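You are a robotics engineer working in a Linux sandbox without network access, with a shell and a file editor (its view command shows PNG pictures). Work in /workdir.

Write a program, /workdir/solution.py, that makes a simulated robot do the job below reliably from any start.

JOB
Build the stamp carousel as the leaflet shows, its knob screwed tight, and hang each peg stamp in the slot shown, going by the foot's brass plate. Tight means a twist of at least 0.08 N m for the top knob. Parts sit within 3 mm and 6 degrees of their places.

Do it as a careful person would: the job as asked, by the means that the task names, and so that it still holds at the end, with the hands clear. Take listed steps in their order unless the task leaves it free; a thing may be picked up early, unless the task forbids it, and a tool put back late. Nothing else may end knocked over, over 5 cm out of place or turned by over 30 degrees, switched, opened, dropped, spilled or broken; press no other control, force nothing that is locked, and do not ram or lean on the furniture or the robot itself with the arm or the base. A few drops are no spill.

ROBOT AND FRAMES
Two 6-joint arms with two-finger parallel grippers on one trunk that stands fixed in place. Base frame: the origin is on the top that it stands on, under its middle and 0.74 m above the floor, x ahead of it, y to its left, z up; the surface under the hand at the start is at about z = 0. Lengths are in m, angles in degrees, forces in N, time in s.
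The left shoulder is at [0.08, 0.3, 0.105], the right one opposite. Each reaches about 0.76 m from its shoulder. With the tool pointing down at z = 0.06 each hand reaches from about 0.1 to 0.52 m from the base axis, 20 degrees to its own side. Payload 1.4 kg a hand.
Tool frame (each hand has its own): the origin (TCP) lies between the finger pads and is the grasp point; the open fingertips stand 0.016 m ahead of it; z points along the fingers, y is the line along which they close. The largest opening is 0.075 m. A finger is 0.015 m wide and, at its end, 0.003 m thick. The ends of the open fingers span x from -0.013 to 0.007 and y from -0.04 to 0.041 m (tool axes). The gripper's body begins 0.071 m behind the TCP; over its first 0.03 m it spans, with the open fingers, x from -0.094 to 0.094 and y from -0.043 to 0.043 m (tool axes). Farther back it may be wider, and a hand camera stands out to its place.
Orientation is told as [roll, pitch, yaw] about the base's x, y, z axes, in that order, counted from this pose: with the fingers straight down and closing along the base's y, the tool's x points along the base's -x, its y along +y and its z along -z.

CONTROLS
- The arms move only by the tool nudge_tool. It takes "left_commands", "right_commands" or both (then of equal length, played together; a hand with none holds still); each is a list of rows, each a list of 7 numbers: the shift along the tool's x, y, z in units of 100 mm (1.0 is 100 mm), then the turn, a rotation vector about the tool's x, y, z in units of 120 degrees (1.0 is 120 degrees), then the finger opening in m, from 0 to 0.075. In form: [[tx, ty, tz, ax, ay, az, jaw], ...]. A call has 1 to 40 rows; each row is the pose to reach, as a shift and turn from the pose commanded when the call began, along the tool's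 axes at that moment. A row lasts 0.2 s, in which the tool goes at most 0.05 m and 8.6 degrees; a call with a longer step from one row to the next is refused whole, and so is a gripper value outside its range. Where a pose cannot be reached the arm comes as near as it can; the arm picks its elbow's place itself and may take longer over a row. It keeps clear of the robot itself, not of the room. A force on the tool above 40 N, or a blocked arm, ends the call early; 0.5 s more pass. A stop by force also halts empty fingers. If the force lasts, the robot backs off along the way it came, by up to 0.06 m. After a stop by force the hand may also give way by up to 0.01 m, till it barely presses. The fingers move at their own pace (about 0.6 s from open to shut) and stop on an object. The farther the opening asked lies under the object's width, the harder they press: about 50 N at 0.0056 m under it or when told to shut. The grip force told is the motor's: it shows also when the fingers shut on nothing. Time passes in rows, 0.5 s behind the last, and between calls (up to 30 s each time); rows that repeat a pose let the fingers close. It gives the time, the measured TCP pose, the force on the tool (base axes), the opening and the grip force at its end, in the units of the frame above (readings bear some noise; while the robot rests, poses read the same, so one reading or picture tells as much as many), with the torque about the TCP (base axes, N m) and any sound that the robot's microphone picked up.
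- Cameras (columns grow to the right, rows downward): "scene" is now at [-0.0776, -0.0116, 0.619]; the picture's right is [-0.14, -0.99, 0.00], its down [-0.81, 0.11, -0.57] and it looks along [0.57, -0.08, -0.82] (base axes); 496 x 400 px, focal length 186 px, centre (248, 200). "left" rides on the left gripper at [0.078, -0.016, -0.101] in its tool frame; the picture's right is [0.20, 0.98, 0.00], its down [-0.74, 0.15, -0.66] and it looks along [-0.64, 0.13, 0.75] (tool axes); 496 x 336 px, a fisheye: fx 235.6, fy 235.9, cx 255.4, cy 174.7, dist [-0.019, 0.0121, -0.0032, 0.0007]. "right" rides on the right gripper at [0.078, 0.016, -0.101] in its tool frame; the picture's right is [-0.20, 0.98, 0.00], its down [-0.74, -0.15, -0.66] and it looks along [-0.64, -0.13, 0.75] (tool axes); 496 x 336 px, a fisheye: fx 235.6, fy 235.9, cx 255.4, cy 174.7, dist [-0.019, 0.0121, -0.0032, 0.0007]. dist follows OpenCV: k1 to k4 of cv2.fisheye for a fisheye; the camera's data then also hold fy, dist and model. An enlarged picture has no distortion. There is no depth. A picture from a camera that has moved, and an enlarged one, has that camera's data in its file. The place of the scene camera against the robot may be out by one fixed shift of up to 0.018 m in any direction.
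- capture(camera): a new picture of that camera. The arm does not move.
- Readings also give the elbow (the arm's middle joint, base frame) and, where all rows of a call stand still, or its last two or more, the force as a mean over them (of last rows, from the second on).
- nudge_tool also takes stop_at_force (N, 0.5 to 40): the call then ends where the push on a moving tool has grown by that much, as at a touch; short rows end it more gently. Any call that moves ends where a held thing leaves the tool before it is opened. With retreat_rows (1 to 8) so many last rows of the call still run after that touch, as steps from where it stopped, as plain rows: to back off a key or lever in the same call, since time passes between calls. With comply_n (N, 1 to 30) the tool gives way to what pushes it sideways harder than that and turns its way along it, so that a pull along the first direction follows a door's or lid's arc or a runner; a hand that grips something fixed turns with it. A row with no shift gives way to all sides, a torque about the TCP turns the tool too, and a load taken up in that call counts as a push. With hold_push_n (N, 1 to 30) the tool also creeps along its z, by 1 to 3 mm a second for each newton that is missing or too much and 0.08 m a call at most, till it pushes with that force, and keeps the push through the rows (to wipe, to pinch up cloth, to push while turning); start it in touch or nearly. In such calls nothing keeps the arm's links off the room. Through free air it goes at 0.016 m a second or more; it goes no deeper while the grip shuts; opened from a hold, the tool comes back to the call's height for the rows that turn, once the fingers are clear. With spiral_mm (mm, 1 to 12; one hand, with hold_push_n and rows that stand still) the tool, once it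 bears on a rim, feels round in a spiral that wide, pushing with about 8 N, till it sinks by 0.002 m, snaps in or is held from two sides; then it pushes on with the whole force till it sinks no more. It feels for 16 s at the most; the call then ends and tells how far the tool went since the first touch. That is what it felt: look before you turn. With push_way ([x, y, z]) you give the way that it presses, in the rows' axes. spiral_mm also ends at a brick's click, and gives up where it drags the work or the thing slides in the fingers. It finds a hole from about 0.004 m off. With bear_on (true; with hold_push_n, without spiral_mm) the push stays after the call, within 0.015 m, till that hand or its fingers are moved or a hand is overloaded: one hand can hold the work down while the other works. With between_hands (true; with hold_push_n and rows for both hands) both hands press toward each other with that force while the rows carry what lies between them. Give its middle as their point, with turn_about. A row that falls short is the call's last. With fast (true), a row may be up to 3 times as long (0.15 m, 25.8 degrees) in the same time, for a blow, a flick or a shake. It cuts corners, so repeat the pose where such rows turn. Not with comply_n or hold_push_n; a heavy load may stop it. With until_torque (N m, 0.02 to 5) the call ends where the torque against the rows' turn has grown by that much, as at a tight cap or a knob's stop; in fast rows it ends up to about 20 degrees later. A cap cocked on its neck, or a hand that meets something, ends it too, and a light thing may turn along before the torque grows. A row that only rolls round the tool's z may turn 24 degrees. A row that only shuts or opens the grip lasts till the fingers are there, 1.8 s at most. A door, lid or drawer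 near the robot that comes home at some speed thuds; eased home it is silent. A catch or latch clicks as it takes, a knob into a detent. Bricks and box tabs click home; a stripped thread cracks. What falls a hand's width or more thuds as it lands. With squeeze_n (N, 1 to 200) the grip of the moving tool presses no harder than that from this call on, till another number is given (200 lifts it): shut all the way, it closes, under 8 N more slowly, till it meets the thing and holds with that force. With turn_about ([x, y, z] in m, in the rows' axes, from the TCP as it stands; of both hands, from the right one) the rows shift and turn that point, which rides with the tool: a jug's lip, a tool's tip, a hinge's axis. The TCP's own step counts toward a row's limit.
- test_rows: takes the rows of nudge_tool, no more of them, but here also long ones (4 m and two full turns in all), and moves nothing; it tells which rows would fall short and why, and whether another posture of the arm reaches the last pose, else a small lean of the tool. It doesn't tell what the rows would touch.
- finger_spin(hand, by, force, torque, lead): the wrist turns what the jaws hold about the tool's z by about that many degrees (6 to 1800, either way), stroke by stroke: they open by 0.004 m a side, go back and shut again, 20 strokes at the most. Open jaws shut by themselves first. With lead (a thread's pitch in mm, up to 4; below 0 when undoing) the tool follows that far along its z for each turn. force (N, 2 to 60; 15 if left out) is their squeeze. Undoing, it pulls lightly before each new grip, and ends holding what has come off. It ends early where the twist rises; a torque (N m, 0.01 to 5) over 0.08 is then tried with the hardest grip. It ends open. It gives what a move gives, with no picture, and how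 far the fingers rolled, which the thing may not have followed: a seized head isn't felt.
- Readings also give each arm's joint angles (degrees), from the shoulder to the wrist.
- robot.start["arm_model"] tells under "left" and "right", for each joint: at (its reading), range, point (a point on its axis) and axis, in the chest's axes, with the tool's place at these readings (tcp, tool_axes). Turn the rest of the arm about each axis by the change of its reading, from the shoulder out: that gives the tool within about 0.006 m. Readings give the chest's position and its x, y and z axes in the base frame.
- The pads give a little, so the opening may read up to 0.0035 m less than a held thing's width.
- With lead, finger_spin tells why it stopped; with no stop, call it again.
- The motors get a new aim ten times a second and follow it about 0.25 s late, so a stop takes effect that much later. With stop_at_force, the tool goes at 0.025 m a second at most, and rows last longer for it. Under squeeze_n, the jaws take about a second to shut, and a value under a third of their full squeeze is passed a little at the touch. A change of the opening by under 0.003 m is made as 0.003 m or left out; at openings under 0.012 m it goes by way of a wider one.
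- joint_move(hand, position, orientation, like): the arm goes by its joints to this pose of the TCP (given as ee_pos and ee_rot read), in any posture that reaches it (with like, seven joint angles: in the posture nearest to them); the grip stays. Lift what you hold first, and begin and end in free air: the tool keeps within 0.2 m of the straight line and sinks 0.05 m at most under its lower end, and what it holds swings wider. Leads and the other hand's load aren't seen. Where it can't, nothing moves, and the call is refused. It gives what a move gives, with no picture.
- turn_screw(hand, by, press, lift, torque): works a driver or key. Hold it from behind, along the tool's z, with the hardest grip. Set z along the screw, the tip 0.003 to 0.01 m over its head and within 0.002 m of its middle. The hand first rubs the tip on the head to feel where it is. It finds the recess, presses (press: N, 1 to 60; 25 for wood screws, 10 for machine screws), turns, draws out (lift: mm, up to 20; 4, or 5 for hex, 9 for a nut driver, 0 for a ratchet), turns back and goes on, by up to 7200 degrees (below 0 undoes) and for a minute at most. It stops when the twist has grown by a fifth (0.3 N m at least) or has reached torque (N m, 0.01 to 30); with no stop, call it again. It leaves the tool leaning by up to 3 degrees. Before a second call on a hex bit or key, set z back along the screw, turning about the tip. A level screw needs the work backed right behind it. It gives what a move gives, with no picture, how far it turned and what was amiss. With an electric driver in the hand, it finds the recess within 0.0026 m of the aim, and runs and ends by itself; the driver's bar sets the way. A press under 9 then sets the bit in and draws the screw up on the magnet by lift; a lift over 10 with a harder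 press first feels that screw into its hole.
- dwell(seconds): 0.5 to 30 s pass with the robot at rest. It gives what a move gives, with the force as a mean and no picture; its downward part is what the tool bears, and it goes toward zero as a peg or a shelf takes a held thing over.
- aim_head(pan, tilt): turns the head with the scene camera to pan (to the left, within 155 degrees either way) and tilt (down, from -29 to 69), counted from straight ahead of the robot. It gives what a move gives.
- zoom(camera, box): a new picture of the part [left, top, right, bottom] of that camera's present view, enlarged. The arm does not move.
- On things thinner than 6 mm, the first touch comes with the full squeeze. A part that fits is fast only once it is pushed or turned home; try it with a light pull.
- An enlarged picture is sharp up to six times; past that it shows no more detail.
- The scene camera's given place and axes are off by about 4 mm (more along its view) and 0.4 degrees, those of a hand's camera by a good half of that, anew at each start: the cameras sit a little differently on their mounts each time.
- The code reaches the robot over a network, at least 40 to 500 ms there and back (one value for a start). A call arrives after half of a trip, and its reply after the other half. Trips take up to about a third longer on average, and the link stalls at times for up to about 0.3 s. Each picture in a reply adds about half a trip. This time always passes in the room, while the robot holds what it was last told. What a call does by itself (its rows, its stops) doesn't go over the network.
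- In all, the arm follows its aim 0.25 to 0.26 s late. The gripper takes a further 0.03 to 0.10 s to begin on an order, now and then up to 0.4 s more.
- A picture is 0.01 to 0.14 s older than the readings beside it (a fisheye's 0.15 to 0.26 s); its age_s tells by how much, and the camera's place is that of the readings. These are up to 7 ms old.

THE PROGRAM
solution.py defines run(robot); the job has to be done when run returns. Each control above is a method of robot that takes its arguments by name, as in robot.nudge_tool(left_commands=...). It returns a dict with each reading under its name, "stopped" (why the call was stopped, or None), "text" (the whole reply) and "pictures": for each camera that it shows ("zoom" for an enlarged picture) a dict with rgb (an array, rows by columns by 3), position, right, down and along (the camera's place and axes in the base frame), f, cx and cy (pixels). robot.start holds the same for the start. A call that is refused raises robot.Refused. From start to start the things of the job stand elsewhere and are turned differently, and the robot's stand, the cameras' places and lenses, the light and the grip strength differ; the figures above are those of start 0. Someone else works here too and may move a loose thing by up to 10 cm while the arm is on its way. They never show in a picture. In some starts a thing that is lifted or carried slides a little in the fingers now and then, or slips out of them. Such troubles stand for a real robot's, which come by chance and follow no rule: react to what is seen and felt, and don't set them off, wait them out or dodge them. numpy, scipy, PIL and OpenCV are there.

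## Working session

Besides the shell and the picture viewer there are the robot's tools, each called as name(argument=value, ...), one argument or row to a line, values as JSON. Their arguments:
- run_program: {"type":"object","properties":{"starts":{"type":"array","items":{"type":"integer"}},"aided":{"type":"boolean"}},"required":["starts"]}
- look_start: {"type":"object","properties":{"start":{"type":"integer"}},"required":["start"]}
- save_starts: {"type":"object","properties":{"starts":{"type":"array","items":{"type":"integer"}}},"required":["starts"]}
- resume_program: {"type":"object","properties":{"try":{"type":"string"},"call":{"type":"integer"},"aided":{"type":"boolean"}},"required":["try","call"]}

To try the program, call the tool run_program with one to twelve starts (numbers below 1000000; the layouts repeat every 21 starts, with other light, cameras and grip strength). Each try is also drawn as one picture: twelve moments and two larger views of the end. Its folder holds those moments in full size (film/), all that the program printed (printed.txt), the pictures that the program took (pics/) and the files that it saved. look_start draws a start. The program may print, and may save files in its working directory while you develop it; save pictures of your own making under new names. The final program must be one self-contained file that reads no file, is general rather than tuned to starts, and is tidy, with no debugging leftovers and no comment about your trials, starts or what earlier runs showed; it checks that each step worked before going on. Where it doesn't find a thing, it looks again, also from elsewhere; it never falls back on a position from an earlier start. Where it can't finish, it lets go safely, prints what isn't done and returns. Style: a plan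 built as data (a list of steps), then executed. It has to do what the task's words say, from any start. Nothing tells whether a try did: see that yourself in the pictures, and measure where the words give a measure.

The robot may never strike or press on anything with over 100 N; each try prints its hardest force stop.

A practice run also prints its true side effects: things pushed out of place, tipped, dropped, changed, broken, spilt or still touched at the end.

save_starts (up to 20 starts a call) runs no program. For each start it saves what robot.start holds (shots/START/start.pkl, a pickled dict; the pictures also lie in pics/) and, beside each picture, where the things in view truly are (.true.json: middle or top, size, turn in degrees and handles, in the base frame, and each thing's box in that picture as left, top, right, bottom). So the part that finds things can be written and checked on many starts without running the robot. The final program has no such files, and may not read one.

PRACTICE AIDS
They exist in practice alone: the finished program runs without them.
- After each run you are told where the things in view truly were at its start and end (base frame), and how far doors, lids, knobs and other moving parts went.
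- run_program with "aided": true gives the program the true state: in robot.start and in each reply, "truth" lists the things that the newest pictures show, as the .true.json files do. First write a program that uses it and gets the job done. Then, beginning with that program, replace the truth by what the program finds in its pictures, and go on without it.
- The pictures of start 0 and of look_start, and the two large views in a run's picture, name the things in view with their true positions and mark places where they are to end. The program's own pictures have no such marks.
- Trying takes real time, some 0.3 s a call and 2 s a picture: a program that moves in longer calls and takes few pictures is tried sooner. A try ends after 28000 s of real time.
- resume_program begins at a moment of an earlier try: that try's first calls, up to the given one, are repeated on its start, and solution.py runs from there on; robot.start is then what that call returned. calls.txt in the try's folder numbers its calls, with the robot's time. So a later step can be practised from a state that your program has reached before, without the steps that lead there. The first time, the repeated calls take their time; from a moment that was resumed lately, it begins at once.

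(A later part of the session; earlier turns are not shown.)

```bash
cd /workdir && ls && wc -l src/*.py
```

```text
T1.pkl
build.py
cal.pkl
dev.py
devlib.py
e1.py
e2.py
e3.py
ed.py
exp1.py
exp10.py
exp11.py
exp12.py
exp13.py
exp2.py
exp3.py
exp4.py
exp5.py
exp6.py
exp7.py
exp8.py
exp9.py
g.py
kin.py
kin0.py
kin_lib.py
lg.sh
lib.py
mont.py
o.png
o1.txt
o2.txt
ov.sh
pics
runs
shots
show.py
solution.py
src
src_old1
src_old2
start0
sup.pkl
t1.py
t10.py
t11.py
t12.py
t13.py
t14.py
t15.py
t16.py
t17.py
t18.py
t19.py
t2.py
t20.py
t21.py
t22.py
t23.py
t24.py
t25.py
t26.py
t27.py
t28.py
t29.py
t3.py
t30.py
t31.py
t32.py
t33.py
t34.py
t35.py
t36.py
t37.py
t38.py
t39.py
t4.py
t40.py
t5.py
t6.py
t7.py
t8.py
t9.py
v.png
vlib.py
vlib2.py
   117 src/a_geom.py
   128 src/b_shapes.py
   195 src/c_view.py
    73 src/d_match.py
   197 src/e_belief.py
   141 src/f_arm.py
   230 src/g_world.py
   118 src/h_find.py
   150 src/i_space.py
   276 src/j_grips.py
   127 src/k_moves.py
   130 src/l_look.py
   301 src/m_work.py
   236 src/n_plan.py
  2419 total
```

```bash
cd /workdir && cat src/a_geom.py src/b_shapes.py src/f_arm.py
```

```text
from contextlib import contextmanager
from itertools import product

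import cv2
import numpy as np
from scipy.spatial.distance import cdist
from scipy.spatial.transform import Rotation

MM = 1e-3
DEG = np.pi / 180
UP = np.array([0.0, 0.0, 1.0])


# ---------------------------------------------------------------- geometry

def vec(*values):
    return np.array(values, float)


def norm(v):
    return float(np.linalg.norm(v))


def unit(v):
    return v / max(norm(v), 1e-12)


def skew(v):
    return np.array([[0, -v[2], v[1]], [v[2], 0, -v[0]], [-v[1], v[0], 0]])


def rot(v):
    """Rotation matrix of a rotation vector."""
    return cv2.Rodrigues(np.asarray(v, float))[0]


def rotvec(R):
    return Rotation.from_matrix(R).as_rotvec()


def rot_x(a):
    c, s = np.cos(a), np.sin(a)
    return np.array([[1, 0, 0], [0, c, -s], [0, s, c]])


def rot_y(a):
    c, s = np.cos(a), np.sin(a)
    return np.array([[c, 0, s], [0, 1, 0], [-s, 0, c]])


def rot_z(a):
    c, s = np.cos(a), np.sin(a)
    return np.array([[c, -s, 0], [s, c, 0], [0, 0, 1]])


def level(angle):
    """Horizontal unit vector at this azimuth."""
    return vec(np.cos(angle), np.sin(angle), 0)


def azimuth(v):
    return float(np.arctan2(v[1], v[0]))


def wrap(angle, period=2 * np.pi):
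    return (angle + period / 2) % period - period / 2


def angle_between(a, b):
    return float(np.arctan2(norm(np.cross(a, b)), a @ b))


def turn_onto(a, b):
    """The least rotation that takes direction a to direction b."""
    return rot(unit(np.cross(a, b)) * angle_between(a, b))


def orthonormal(R):
    u, _, vt = np.linalg.svd(R)
    return u @ vt


class Pose:
    """A rigid placement: x -> R x + p."""

    def __init__(self, p=(0, 0, 0), R=None):
        self.p = np.array(p, float)
        self.R = np.eye(3) if R is None else R

    def __matmul__(self, other):
        return Pose(self.R @ other.p + self.p, self.R @ other.R)

    def __call__(self, points):
        return np.asarray(points) @ self.R.T + self.p

    def inverse(self):
        return Pose(-self.R.T @ self.p, self.R.T)

    def shifted(self, by):
        return Pose(self.p + by, self.R)

    def nudged(self, twist):
        """Shifted by twist[:3] and turned about its own origin by twist[3:], in the parent's axes."""
        return Pose(self.p + twist[:3], rot(twist[3:]) @ self.R)

    def twist_to(self, other):
        return np.r_[other.p - self.p, rotvec(other.R @ self.R.T)]

    @property
    def axis(self):
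        return self.R[:, 2]


def upright(pose):
    return pose.axis[2] > 0.9


# ---------------------------------------------------------------- shapes of the parts (given in mm)

class Piece:
    """One simple solid of a part: convex ('hull'), a flat cut-out ('plate') or a flat patch ('mark').

    A piece `facing` down shows only from below. Above its `crown` it is a glossy dome, whose outline is hard to see.
    Its true outline strays from the given one by its `roughness`.
    """

    def __init__(self, kind, material, points, thickness=0.0, facing=1, crown=np.inf, roughness=0.16):
        self.kind, self.material, self.facing, self.crown, self.roughness = kind, material, facing, crown * MM, roughness * MM
        self.points = np.array(points, float) * MM
        self.thickness = thickness * MM
        low, high = self.points.min(0), self.points.max(0)
        self.centre = (low + high) / 2
        self.radius = norm(high - low) / 2
        self.half_height = (high[2] - low[2]) / 2


def circle(radius, z, count=48):
    a = np.arange(count) * 2 * np.pi / count
    return np.c_[radius * np.cos(a), radius * np.sin(a), np.full(count, z)]


def square(side, z):
    return np.array([[x * side / 2, y * side / 2, z] for x, y in ((1, 1), (-1, 1), (-1, -1), (1, -1))])


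def turned(material, profile, count=48, **traits):
    return Piece('hull', material, np.vstack([circle(r, z, count) for r, z in profile]), **traits)


def slotted_disc(radius, slots, first, width, inner, mouth, z):
    points = []
    half, edge = width / 2, width / 2 + mouth
    rim = np.sqrt(radius ** 2 - edge ** 2)
    slot = np.array([[rim, -edge, z], [rim - mouth, -half, z], [inner, -half, z],
                     [inner, half, z], [rim - mouth, half, z], [rim, edge, z]])
    side = np.arcsin(edge / radius)
    for k in range(slots):
        a = first + k * 2 * np.pi / slots
        points += list(slot @ rot_z(a).T)
        for b in np.linspace(a + side, a + 2 * np.pi / slots - side, 72 // slots)[1:-1]:
            points.append(radius * level(b) + z * UP)
    return points


def foot_shape(d):
    return [turned('foot', [(d['R'], d['z0']), (d['R'], d['h'] - d['c']), (d['R'] - d['c2'], d['h'])], 96),
            Piece('mark', 'brass', [[d['x1'], d['w'], d['h']], [d['x0'], d['w'], d['h']], [d['x0'], -d['w'], d['h']], [d['x1'], -d['w'], d['h']]]),
            Piece('hull', 'steel', np.vstack([square(d['s'], d['h']), square(d['s'], d['z1']), square(d['s2'], d['z2'])])),
            turned('steel', [(d['r'], d['z2']), (d['r'], d['z3'] - 1), (d['r'] - 1, d['z3'])], 24)]


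def ring_shape(material, d):
    return [turned(material, [(d['r'] - d['c'], 0), (d['r'], d['c']), (d['r'], d['h'] - d['c']), (d['r'] - d['c'], d['h'])]),
            Piece('mark', 'hole', circle(d['b'], d['h'])), Piece('mark', 'hole', circle(d['b'], 0), facing=-1)]


def wheel_shape(slots, first, d):
    return [Piece('plate', 'wood', slotted_disc(d['R'], slots, first, d['w'], d['i'], d['m'], d['t']), d['t']),
            turned('hub', [(d['r'], d['t']), (d['r'], d['h'] - 0.5), (d['r'] - 0.5, d['h'])]),
            Piece('mark', 'hole', square(d['s'], d['h'])), Piece('mark', 'hole', square(d['s'], 0), facing=-1)]


def stamp_shape(colour, d):
    return [turned('wood', [(d['R'], d['z0']), (d['R'], d['z1']), (d['R'] * 0.6, d['z2'])]),
            turned('wood', [(d['n'], d['z2']), (d['n'], d['z3'])], 24),
            turned(colour, [(d['r'] - 0.7, d['z3']), (d['r'], d['z3'] + 0.9), (d['r'], d['z4']),
                            (0.83 * d['r'], d['z5'] - 1.8), (0.45 * d['r'], d['z5'])], crown=d['z4'] + 2),
            turned('rubber', [(d['R'] - 0.9, 0), (d['R'] - 0.9, d['z0'])], facing=-1)]


def knob_shape(d):
    return [turned('black', [(d['b'], 0), (d['b'], d['z0'])]),
            turned('black', [(d['b'], d['z0']), (d['r'], d['z1']), (d['r'], d['z2']), (d['t'], d['h'])], roughness=0.45),
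            Piece('mark', 'hole', circle(d['hole'], 0, 24), facing=-1)]


DIM = dict(
    foot=dict(R=56, h=12, z0=1.5, c=2.0, c2=3.0, x0=29.8, x1=46.2, w=19.3, s=8, z1=131.7, s2=5, z2=135.2, r=2.86, z3=146),
    collar=dict(r=13, h=8, c=0.6, b=6.7), sleeve=dict(r=10.3, h=36, c=0.5, b=6.65),
    lwheel=dict(R=83, w=9.6, i=61.4, m=3.4, t=4, r=11.8, h=18, s=8.6),
    swheel=dict(R=54.5, w=9.6, i=32.9, m=3.4, t=4, r=11.8, h=18, s=8.6),
    lstamp=dict(R=13.88, z0=2.1, z1=13.6, z2=15.5, n=4, z3=33.2, r=9.93, z4=46.5, z5=52.2),
    sstamp=dict(R=10, z0=1.8, z1=9.3, z2=11.2, n=4, z3=27.55, r=8.47, z4=40.6, z5=46.4),
    knob=dict(b=8.7, z0=6.1, r=12.9, z1=8, z2=20.8, t=10, h=24, hole=3.8))
LARGE = ('red', 'orange', 'yellow', 'green', 'teal', 'blue', 'purple', 'pink')
SMALL = ('white', 'black', 'grey', 'brown')
PART_NAMES = ('foot', 'lwheel', 'swheel') + LARGE + ('brown', 'black', 'white', 'grey', 'collar1', 'collar2', 'sleeve1', 'sleeve2', 'knob')
# Number of slots, angle of the first from the square's side, and the radius at which a stamp hangs.
SLOTS = dict(lwheel=(8, np.pi / 8, 66 * MM), swheel=(4, 0.0, 37.6 * MM))


def shape_of(name, D=DIM):
    if name == 'foot': return foot_shape(D['foot'])
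    if name.startswith('collar'): return ring_shape('brass', D['collar'])
    if name.startswith('sleeve'): return ring_shape('black', D['sleeve'])
    if name == 'lwheel': return wheel_shape(8, np.pi / 8, D['lwheel'])
    if name == 'swheel': return wheel_shape(4, 0, D['swheel'])
    if name == 'knob': return knob_shape(D['knob'])
    return stamp_shape(name, D['lstamp' if name in LARGE else 'sstamp'])


def box(x, y, z):
    return Piece('hull', 'robot', [[a, b, c] for a in x for b in y for c in z])


# A finger in the tool's frame: (z, x of its back edge, thickness), and its silhouette in the hand's own camera.
FINGER_SECTIONS = ((16, -7, 2.8), (-12, -31, 7.6), (-36, -55, 17.5), (-54, -94, 27), (-70, -94, 28))
FINGER_RIM = ((5.9, 22.9, -49.6), (5.9, 14.6, -29.6), (5.9, 7.3, -11.6), (5.9, 5.9, -3.6), (5.9, 4.1, 6.4), (5.9, 2.7, 14.4),
              (3.6, 1.5, 18.2), (-2.4, 0, 15.7), (-9.8, 0.7, 13.4), (-16, 0.7, 6.4), (-24.7, 0.7, -5.6), (-33.9, 0.7, -19.6))


def finger_shape(side):
    rings = [[[x, side * y, z] for x in (back, 7) for y in (0, thick)] for z, back, thick in FINGER_SECTIONS]
    return [Piece('hull', 'robot', a + b) for a, b in zip(rings, rings[1:])]


def rim_shape(side):
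    return [Piece('rim', 'finger', np.array(FINGER_RIM) * [1, side, 1])]


def palm_shape(side):
    """The gripper's body, its motor and its camera."""
    return [box((-94, 7), (-43, 43), (-92, -62)), box((-96, -14), (-30, 30), (-200, -92)),
            box((-14, 74), (min(0, -16 * side) - 5, max(0, -16 * side) + 5), (-128, -112)),
            box((72, 104), (-18 * side - 15, -18 * side + 15), (-128, -96))]
# ---------------------------------------------------------------- the arms

DOWN = np.diag([-1.0, 1.0, -1.0])
WRIST_TO_TOOL = np.array([[0, 0, 1.0], [0, 1, 0], [-1, 0, 0]])
JOINT_LOW, JOINT_HIGH = vec(-148, -88, 2, -88, 2, -118) * DEG, vec(173, 118, 175, 88, 178, 118) * DEG
UPPER_ARM, FOREARM, WRIST, TOOL = 0.264, vec(0.245, 0, 0.06), 0.074, vec(0.1664, 0, -0.044)
BACKLASH = 0.08 * DEG
PLAY = vec(0.55 * MM, 0.55 * MM, 0.55 * MM, 0.16 * DEG, 0.16 * DEG, 0.16 * DEG)
OPEN = 0.075


def tool_axes(yaw, tilt):
    """Fingers pointing down, leaning by `tilt` toward `yaw`, and closing level."""
    return rot_z(yaw) @ rot_y(-tilt) @ DOWN


def joint_margin(q):
    return -np.pi if q is None else float(min((q - JOINT_LOW).min(), (JOINT_HIGH - q).min()))


def spare_reach(q):
    """How much farther the arm could stretch."""
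    return (UPPER_ARM + norm(FOREARM)) * (1 - np.cos((q[2] - np.arctan2(FOREARM[2], FOREARM[0])) / 2))


def carried(parent, rest, x=None, at=None):
    """Pose and slopes of a thing that sits at `rest` on a parent (pose, slopes), off by the unknowns x[at]."""
    pose = parent[0] @ (rest if at is None else rest.nudged(x[at]))
    slopes = parent[1].copy()
    slopes[:3] -= skew(pose.p - parent[0].p) @ slopes[3:]
    if at is not None:
        slopes[:3, at.start:at.start + 3] += parent[0].R
        slopes[3:, at.start + 3:at.stop] += parent[0].R
    return pose, slopes


class Arm:
    """An arm's kinematics, its last readings, and how its true pose differs from them."""

    def __init__(self, name, belief, start):
        self.name, self.belief = name, belief
        self.side = 1 if name == 'left' else -1
        self.shoulder = vec(0.06, 0.3 * self.side, 0.105)
        belief.reset(name, [5 * MM, 5 * MM, 3 * MM] + list(vec(0.6, 0.8, 0.8, 1.8, 1.5, 3.0) * DEG))
        belief.reset(name + ' play', PLAY)
        belief.reset(name + ' eye', [2.2 * MM] * 3 + [0.25 * DEG] * 3)
        self.lag, self.base_angle = 0.0, 0.0
        self.read(start)
        self.command, self.droop, self.jaw = self.reading, np.zeros(6), OPEN
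        self.target, self.way_back, self.mishaps, self.held_width = None, [], [], 0.0
        self.mount = self.reading.inverse() @ View(start['pictures'][name]).stated
        self.shapes = dict(palm=palm_shape(self.side), finger={s: finger_shape(s) for s in (1, -1)}, rim={s: rim_shape(s) for s in (1, -1)})

    def chain(self, q):
        """The tool's pose, and a point and the axis of each joint."""
        s = -self.side
        R = rot_z(s * q[0])
        points, axes = [self.shoulder, self.shoulder + 0.02 * R[:, 0]], [s * UP] + [R[:, 1]] * 3
        for angle, link in ((q[1], UPPER_ARM * UP), (q[2] - np.pi / 2, FOREARM), (q[3], vec(WRIST, 0, 0))):
            R = R @ rot_y(angle)
            points.append(points[-1] + R @ link)
        axes.append(-s * R[:, 2])
        R = R @ rot_z(-s * (q[4] - np.pi / 2))
        axes.append(s * R[:, 0])
        R = R @ rot_x(s * q[5])
        return Pose(points[-1] + R @ TOOL, R @ WRIST_TO_TOOL), np.array(points + points[-1:]), np.array(axes)

    def solve(self, pose):
        """The joint angles of a tool pose, or None where it is too far."""
        s = -self.side
        M = pose.R @ WRIST_TO_TOOL.T
        wrist = pose.p - M @ TOOL - self.shoulder
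        heading = azimuth(wrist)
        M = rot_z(-heading) @ M
        pitch = np.arctan2(-M[2, 0], M[0, 0])
        r, z = np.hypot(wrist[0], wrist[1]) - 0.02 - WRIST * np.cos(pitch), wrist[2] + WRIST * np.sin(pitch)
        a, b, d = UPPER_ARM, norm(FOREARM), np.hypot(r, z)
        if not 0.03 < d < a + b - 0.002:
            return None
        lean = np.arctan2(r, z) - np.arccos((a * a + d * d - b * b) / (2 * a * d))
        elbow = np.pi - np.arccos((a * a + b * b - d * d) / (2 * a * b)) + np.arctan2(FOREARM[2], FOREARM[0])
        return vec(s * heading, lean, elbow, pitch - lean - elbow + np.pi / 2,
                   np.pi / 2 - s * np.arcsin(np.clip(M[1, 0], -1, 1)), s * np.arctan2(-M[1, 2], M[1, 1]))

    def read(self, reply):
        R = Rotation.from_euler('xyz', reply[self.name + '_ee_rot'], degrees=True).as_matrix() @ DOWN
        self.reading = Pose(reply[self.name + '_ee_pos'], R)
        self.joints = self.solve(self.reading)
        if self.joints is None:
            self.joints = np.delete(reply[self.name + '_joint angles'], 2) * DEG
        self.opening = reply[self.name + '_grip_width']
        self.pass_through(self.joints)

    def pass_through(self, q):
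        """Follows the base joint's backlash."""
        if abs(q[0] - self.base_angle) > BACKLASH:
            self.lag = float(np.clip(self.lag - (q[0] - self.base_angle), -BACKLASH, BACKLASH))
            self.base_angle = q[0]

    def errors(self, x):
        own = x[self.belief.at[self.name]]
        return own[:3], own[3:] + vec(self.lag, 0, 0, 0, 0, 0), x[self.belief.at[self.name + ' play']]

    def tool(self, x):
        """The tool's true pose and its slopes."""
        shift, offsets, play = self.errors(x)
        pose, points, axes = self.chain(self.joints + offsets)
        slopes, first = np.zeros((6, len(x))), self.belief.at[self.name].start
        slopes[:3, first:first + 3] = np.eye(3)
        slopes[:, first + 3:first + 9] = np.c_[np.cross(axes, pose.p - points), axes].T
        slopes[:, self.belief.at[self.name + ' play']] = np.eye(6)
        return pose.shifted(shift).nudged(play), slopes

    @property
    def pose(self):
        return self.tool(self.belief.x)[0]

    @property
    def aim(self):
        """The reading at which the arm should come to rest under its present command."""
        return self.command.nudged(self.droop)

    def joints_for(self, pose):
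        """The joint readings at which the tool truly has this pose, or None."""
        shift, offsets, play = self.errors(self.belief.x)
        q = self.solve(pose.nudged(-play).shifted(-shift))
        return None if q is None else q - offsets

    def pose_at(self, q):
        shift, offsets, play = self.errors(self.belief.x)
        return self.chain(q + offsets)[0].shifted(shift).nudged(play)

    def bodies(self, tool, own_camera):
        """The hand as a camera sees it."""
        bodies = {f'{self.name} palm': (self.shapes['palm'][:1 if own_camera else None], *tool)}
        for s in (1, -1):
            finger = carried(tool, Pose([0, s * self.opening / 2, 0]))
            bodies[f'{self.name} finger {s}'] = (self.shapes['finger'][s], *finger)
            if own_camera:
                bodies[f'rim {s}'] = (self.shapes['rim'][s], *finger)
        return bodies
```

```bash
cd /workdir && cat src/g_world.py src/h_find.py
```

```text
# ---------------------------------------------------------------- what the robot believes

SCENE_DOUBT = [10 * MM] * 3 + [0.4 * DEG] * 3


class Trouble(Exception):
    """Something is not as the step expects it."""


def table_doubt(part, pose, shift, turn):
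    return [shift, shift, 0, 0, 0, turn if part.keyed or abs(pose.axis[2]) < 0.5 else 0]


class Part:
    """A part rests on its parent: the table (None), another part, or the arm that holds it."""

    def __init__(self, name):
        self.name, self.shape = name, shape_of(name)
        self.kind = 'lstamp' if name in LARGE else 'sstamp' if name in SMALL else name.rstrip('12')
        self.parent, self.rest, self.pivot, self.last_place = None, None, 0.0, None
        self.middle = max(piece.points[:, 2].max() for piece in self.shape) / 2
        self.keyed = name in ('foot', 'lwheel', 'swheel')

    @property
    def known(self):
        return self.rest is not None and (not isinstance(self.parent, Part) or self.parent.known)

    @property
    def loose(self):
        return self.known and self.parent is None

    @property
    def held(self):
        return self.known and isinstance(self.parent, Arm)

    @property
    def mounted(self):
        return self.rest is not None and isinstance(self.parent, Part)

    @property
    def slack(self):
        """How far a touch may move the part on its parent."""
        if self.parent is None:
            return self.doubt(*table_doubt(self, self.rest, 2, 2))
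        if self.held:
            return self.doubt(3, 0.3, 3, 1.5, 7, 1.5)
        return self.doubt(1, 1, 0.4, 1, 1, 2 * self.keyed)

    def doubt(self, *sigma):
        """The covariance of a shift (mm) and a turn (degrees) about the point at which the part is held or hangs."""
        mix = np.diag(np.repeat([MM, DEG], 3) * sigma)
        mix[:3, 3:] = skew(self.rest.axis * self.pivot) @ mix[3:, 3:]
        return mix @ mix.T


class Sighting:
    """A picture, made ready for fitting."""

    def __init__(self, camera, view, white):
        self.camera, self.view = camera, view
        self.image = cv2.GaussianBlur((view.rgb / white).astype(np.float32), (0, 0), 0.6)


def table_colour(view):
    """The table's colour in a picture: the lighter of the untinted pixels where the table should be."""
    grid = np.stack(np.meshgrid(np.arange(0.12, 0.52, 0.004), np.arange(-0.3, 0.3, 0.004), [0.0]), -1).reshape(-1, 3)
    X = view.stated.inverse()(grid)
    uv = view.project(X)
    colours = sample(view.rgb.astype(np.float32), uv[view.shows(uv) & (X[:, 2] > 0)])
    tint = colours / colours.mean(1, keepdims=True).clip(1)
    colours = colours[np.linalg.norm(tint - np.median(tint, 0), axis=1) < 0.1]
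    light = colours.mean(1)
    return np.median(colours[(light >= np.percentile(light, 45)) & (light <= np.percentile(light, 90))], 0)


class World:
    """The robot's controls and cameras, and one joint estimate of cameras, arms and parts."""

    def __init__(self, robot):
        self.robot, self.belief = robot, Belief()
        self.belief.reset('scene', SCENE_DOUBT)
        self.arms = {name: Arm(name, self.belief, robot.start) for name in ('left', 'right')}
        self.parts = {name: Part(name) for name in PART_NAMES}
        for name in PART_NAMES:
            self.belief.reset(name, np.zeros(6))
        self.foot = self.parts['foot']
        self.white, self.full_view, self.fence = {}, {}, fence_around([(0.5, 0.3), (0.5, -0.3)])

    def call(self, control, **arguments):
        try:
            reply = getattr(self.robot, control)(**arguments)
        except self.robot.Refused as refusal:
            raise Trouble(f'{control} was refused: {refusal}') from None
        if 'left_ee_pos' in reply:
            for arm in self.arms.values():
                arm.read(reply)
        return reply

    # -- poses

    def frames(self, x):
        """Pose and slopes of the table (None), both tools and every known part."""
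        frames = {None: (Pose(), np.zeros((6, len(x))))}
        frames.update({arm: arm.tool(x) for arm in self.arms.values()})
        for part in self.parts.values():
            if part.known:
                frames[part] = carried(frames[part.parent], part.rest, x, self.belief.at[part.name])
        return frames

    def pose(self, thing):
        return self.frames(self.belief.x)[thing][0]

    def local(self, part):
        """A part's pose on its parent."""
        return part.rest.nudged(self.belief.x[self.belief.at[part.name]])

    def put(self, part, parent, rest, sigma, pivot=0.0):
        """Notes that a part rests on a parent, within this shift (mm) and turn (degrees) about its pivot."""
        part.parent, part.rest, part.pivot = parent, rest, pivot
        self.belief.reset(part.name, part.doubt(*sigma))

    def lay(self, part, pose, shift, turn):
        """Notes that a part rests on the table."""
        self.put(part, None, pose, table_doubt(part, pose, shift, turn), part.middle)

    def unsettle(self, part, *sigma):
        """Notes that a part may have moved on its parent by this shift (mm) and turn (degrees)."""
        self.belief.loosen(part.name, part.doubt(*sigma))

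    def lose(self, part):
        """Notes that a part is not where it was thought to be."""
        part.last_place = self.pose(part).p
        self.forget(part)

    def forget(self, part):
        part.parent, part.rest = None, None

    @contextmanager
    def supposing(self):
        """Within it parts may be put elsewhere; afterwards all is as before."""
        x, P = self.belief.x.copy(), self.belief.P.copy()
        places = {part: (part.parent, part.rest, part.pivot) for part in self.parts.values()}
        try:
            yield
        finally:
            self.belief.x, self.belief.P = x, P
            for part, place in places.items():
                part.parent, part.rest, part.pivot = place

    def unknown(self):
        return [part for part in self.parts.values() if part.rest is None]

    def camera(self, name, view, x):
        if name == 'scene':
            return carried((Pose(), np.zeros((6, len(x)))), view.stated, x, self.belief.at['scene'])
        arm = self.arms[name]
        return carried(arm.tool(x), Pose(arm.mount.p, arm.reading.R.T @ view.stated.R), x, self.belief.at[name + ' eye'])

    def bodies(self, camera, x):
        frames = self.frames(x)
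        bodies = {part.name: (part.shape, *frames[part]) for part in self.parts.values() if part.known}
        for arm in self.arms.values():
            bodies.update(arm.bodies(frames[arm], own_camera=arm.name == camera))
        return bodies

    # -- pictures

    def sighting(self, camera, view):
        if camera not in self.white:
            self.white[camera] = table_colour(view)
        return Sighting(camera, view, self.white[camera])

    def capture(self, camera):
        self.full_view[camera] = View(self.call('capture', camera=camera)['pictures'][camera])
        return self.sighting(camera, self.full_view[camera])

    def zoom(self, camera, point, width):
        """An enlarged picture that shows about this width around a point."""
        view = self.full_view[camera]
        if camera == 'scene':
            place = self.camera(camera, view, self.belief.x)[0]
        else:
            arm = self.arms[camera]
            place = arm.pose @ arm.mount.nudged(self.belief.x[self.belief.at[camera + ' eye']])
        X = place.inverse()(point)
        half = np.clip(width * view.f[0] / norm(X), 83, 300) / 2 * vec(1, view.height / view.width if camera == 'scene' else 1)
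        centre = np.clip(view.project(X), half, vec(view.width, view.height) - half)
        reply = self.call('zoom', camera=camera, box=[float(v) for v in np.r_[centre - half, centre + half]])
        return self.sighting(camera, View(reply['pictures']['zoom']))

    def panorama(self):
        """The whole work area in six enlarged pictures of the scene camera, joined."""
        view = self.full_view['scene']
        size = vec(view.width, view.height) * view.f[0] / 1080
        corner = view.project(view.stated.inverse()(vec(0.29, 0, 0))) - size * [1.5, 1]
        tiles = [[self.call('zoom', camera='scene', box=[float(v) for v in np.r_[corner + size * [i, j], corner + size * [i + 1, j + 1]]])
                  ['pictures']['zoom'] for i in range(3)] for j in range(2)]
        joined = np.vstack([np.hstack([tile['rgb'] for tile in row]) for row in tiles])
        return self.sighting('scene', View(dict(tiles[0][0], rgb=joined)))

    def fit(self, sighting, names, P=None, aligned=False):
        return fit_picture(self.belief.x, self.belief.P if P is None else P, sighting.view, sighting.image,
                           lambda x: self.camera(sighting.camera, sighting.view, x), lambda x: self.bodies(sighting.camera, x),
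                           names, aligned)

    def fit_alone(self, sighting, part):
        """How well a part suits a picture if nothing else may move, and its best pose on its parent. Learns nothing."""
        at, alone = self.belief.at[part.name], np.zeros_like(self.belief.P)
        alone[at, at] = self.belief.P[at, at]
        x, _, tallies = self.fit(sighting, [part.name], alone)
        return tallies.get(part.name, Tally()), part.rest.nudged(x[at])

    def measure(self, sighting, names=None, aligned=False):
        """Learns from a picture. Returns {name: True or False} for the bodies that it confirms or refutes."""
        names = names or [part.name for part in self.parts.values() if part.known]
        x, P, tallies = self.fit(sighting, names, aligned=aligned)
        poor = [name for name, tally in tallies.items() if tally.share < 0.6]
        if poor:
            good, nudged = [name for name in tallies if name not in poor], {}
            for name in poor:
                if name in self.parts and tallies[name].count > 10:
                    slack = {name: self.parts[name].slack}
                    tally = self.fit(sighting, good + [name], self.belief.loosened({**nudged, **slack}), aligned)[2].get(name, Tally())
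                    if tally.share > max(0.7, tallies[name].share + 0.15) and tally.found > 10:
                        good, nudged, tallies[name] = good + [name], {**nudged, **slack}, tally
            x, P, _ = self.fit(sighting, [name for name in tallies if tallies[name].share > 0.5], self.belief.loosened(nudged), aligned)
        self.belief.x, self.belief.P = x, P
        self.tallies = tallies
        return {name: bool(tally.share > 0.5) for name, tally in tallies.items()
                if tally.share > 0.5 and tally.found > 5 or tally.share < 0.35 and tally.against > max(6, 0.45 * tally.count)}
# ---------------------------------------------------------------- finding parts

WORK_AREA = ((0.07, 0.55), (-0.41, 0.41))


def probes(part):
    """Points within the part's main pieces, by material, the most telling material first."""
    groups = {}
    for piece in part.shape:
        if piece.kind != 'mark' and piece.material not in ('steel', 'rubber') and piece.radius > 0.012:
            reach = np.abs(piece.points[:, :2]).max()
            rings = ((0.35, 0), (0.6, 0), (0.92, 0)) if reach > 0.03 else ((0.8, -0.7), (0.8, 0.7))
            groups[piece.material] = np.vstack([circle(out * reach, piece.centre[2] + up * piece.half_height, 10) for out, up in rings])
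    return sorted(groups.items(), key=lambda item: (item[0] in ('white', 'grey'), item[0] == ('hub' if part.keyed else 'wood')))


def on_its_side(part):
    """The pose in which a part lies on the table over the origin, pointing along x."""
    points = np.vstack([piece.points for piece in part.shape]) - part.middle * UP
    R = max((rot_y(angle) for angle in np.arange(88, 100) * DEG), key=lambda R: (points @ R[2]).min())
    return Pose(-(points @ R[2]).min() * UP, R) @ Pose(-part.middle * UP)


def on_its_head(part):
    return Pose(2 * part.middle * UP, rot_x(np.pi))


def toppled(part):
    """The poses in which a part can come to rest over the origin after a fall."""
    sides = [Pose(R=rot_z(angle)) @ on_its_side(part) for angle in np.arange(0, 360, 20) * DEG]
    return [] if part.keyed else sides + [on_its_head(part)] * (part.name == 'knob')


class Finder:
    """Looks in one picture for parts whose place is not known."""

    def __init__(self, world, sighting, area):
        self.world, self.sighting, self.maps = world, sighting, {}
        self.grid = np.stack(np.meshgrid(*(np.arange(low, high, 3 * MM) for low, high in area), [0.0]), -1).reshape(-1, 3)
        self.update()

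    def update(self):
        """Notes which pixels are explained by what is known."""
        world, view = self.world, self.sighting.view
        self.camera = world.camera(self.sighting.camera, view, world.belief.x)[0]
        bodies = {name: body[:2] for name, body in world.bodies(self.sighting.camera, world.belief.x).items()}
        self.taken = np.zeros((view.height, view.width), np.uint8)
        for outline in outlines(view, self.camera, bodies):
            self.taken |= outline.mask(view, 1)

    def suits(self, material, points):
        """How well the colours at each set of points suit the material, leaving out those that are hidden."""
        if material not in self.maps:
            faces = ('wood', 'rubber') if material == 'wood' else (material,)
            self.maps[material] = np.max([likeness(self.sighting.image, face) for face in faces], 0).astype(np.float32)
        X = self.camera.inverse()(points)
        uv = self.sighting.view.project(X)
        clear = (sample(self.taken, uv) == 0) & self.sighting.view.shows(uv) & (X[..., 2] > 0)
        return (sample(self.maps[material], uv) * clear).sum(-1) / np.maximum(clear.sum(-1), 0.5 * clear.shape[-1])

    def candidates(self, part, rests, count):
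        """The poses at which the picture's colours suit the part best."""
        groups, found = probes(part), []
        for rest in rests:
            places, score = self.grid, 1.0
            for material, points in groups:
                score = score * self.suits(material, places[:, None] + rest(points))
                places, score = places[score > 0.08], score[score > 0.08]
            material, points = groups[0]
            middle = rest(points).mean(0)
            around = circle(np.linalg.norm(rest(points) - middle, axis=1).max() + 0.02, 0, 12)
            score = score * (1 - self.suits(material, places[:, None] + middle + around))
            found += [(score[i], rest.shifted(places[i])) for i in np.argsort(-score)[:300]]
        best = []
        for score, pose in sorted(found, key=lambda item: -item[0]):
            middle = groups[0][1].mean(0)
            if len(best) < count and all(norm(pose(middle) - other(middle)) > 0.02 or pose.axis @ other.axis < 0.8 for other in best):
                best.append(pose)
        return best

    def turned_right(self, part, pose):
        """The foot with its plate, or a wheel with its slots, where the picture has them."""
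        angles = np.arange(0, 360, 2) * DEG
        if part.name == 'foot':
            material, sign, points = 'brass', 1, np.array([[x, y, DIM['foot']['h']] for x in (33, 43) for y in (-15, -8, 0, 8, 15)]) * MM
        else:
            slots, first, radius = SLOTS[part.name]
            material, sign = 'wood', -1
            points = np.array([(radius + more) * level(first + k * 2 * np.pi / slots) + 2 * MM * UP for k in range(slots) for more in (0, 0.005, 0.01)])
        shifts = [vec(x, y, 0) * MM for x in (-4, -2, 0, 2, 4) for y in (-4, -2, 0, 2, 4)]
        turned_points = np.array([points @ rot_z(a).T for a in angles])
        score = sign * self.suits(material, pose.p + np.array(shifts)[:, None, None] + turned_points)
        return Pose(pose.p, rot_z(angles[cv2.blur(score.max(0)[None].astype(np.float32), (3, 1)).argmax()]))

    def tried(self, part, pose):
        """How well the part suits the picture near this pose, and the pose at which it suits best."""
        world = self.world
        world.lay(part, pose, 3, 4 if part.keyed else 10)
        tally, pose = world.fit_alone(self.sighting, part)
        world.forget(part)
        colour = min(self.suits(material, pose(points)) for material, points in probes(part))
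        return tally.likeness * min(1, tally.count / 12) * min(1, colour / 0.35), pose

    def best(self, part, rests):
        poses = self.candidates(part, rests, 2 if part.keyed else 5 if len(rests) == 1 else 10)
        results = [self.tried(part, self.turned_right(part, pose) if part.keyed else pose) for pose in poses]
        return max(results, key=lambda result: result[0], default=(0, None))

    def find(self, parts):
        """Places those of these parts in the world that the picture shows."""
        for part in sorted(parts, key=lambda part: part.name not in LARGE):
            score, pose = self.best(part, [Pose()])
            if part.last_place is not None:
                score, pose = max((score + 0.02, pose), self.best(part, toppled(part)), key=lambda result: result[0])
            if score > 0.68:
                self.world.lay(part, pose, 100, 20)
                self.world.measure(self.sighting, [part.name], aligned=True)
                self.update()
```

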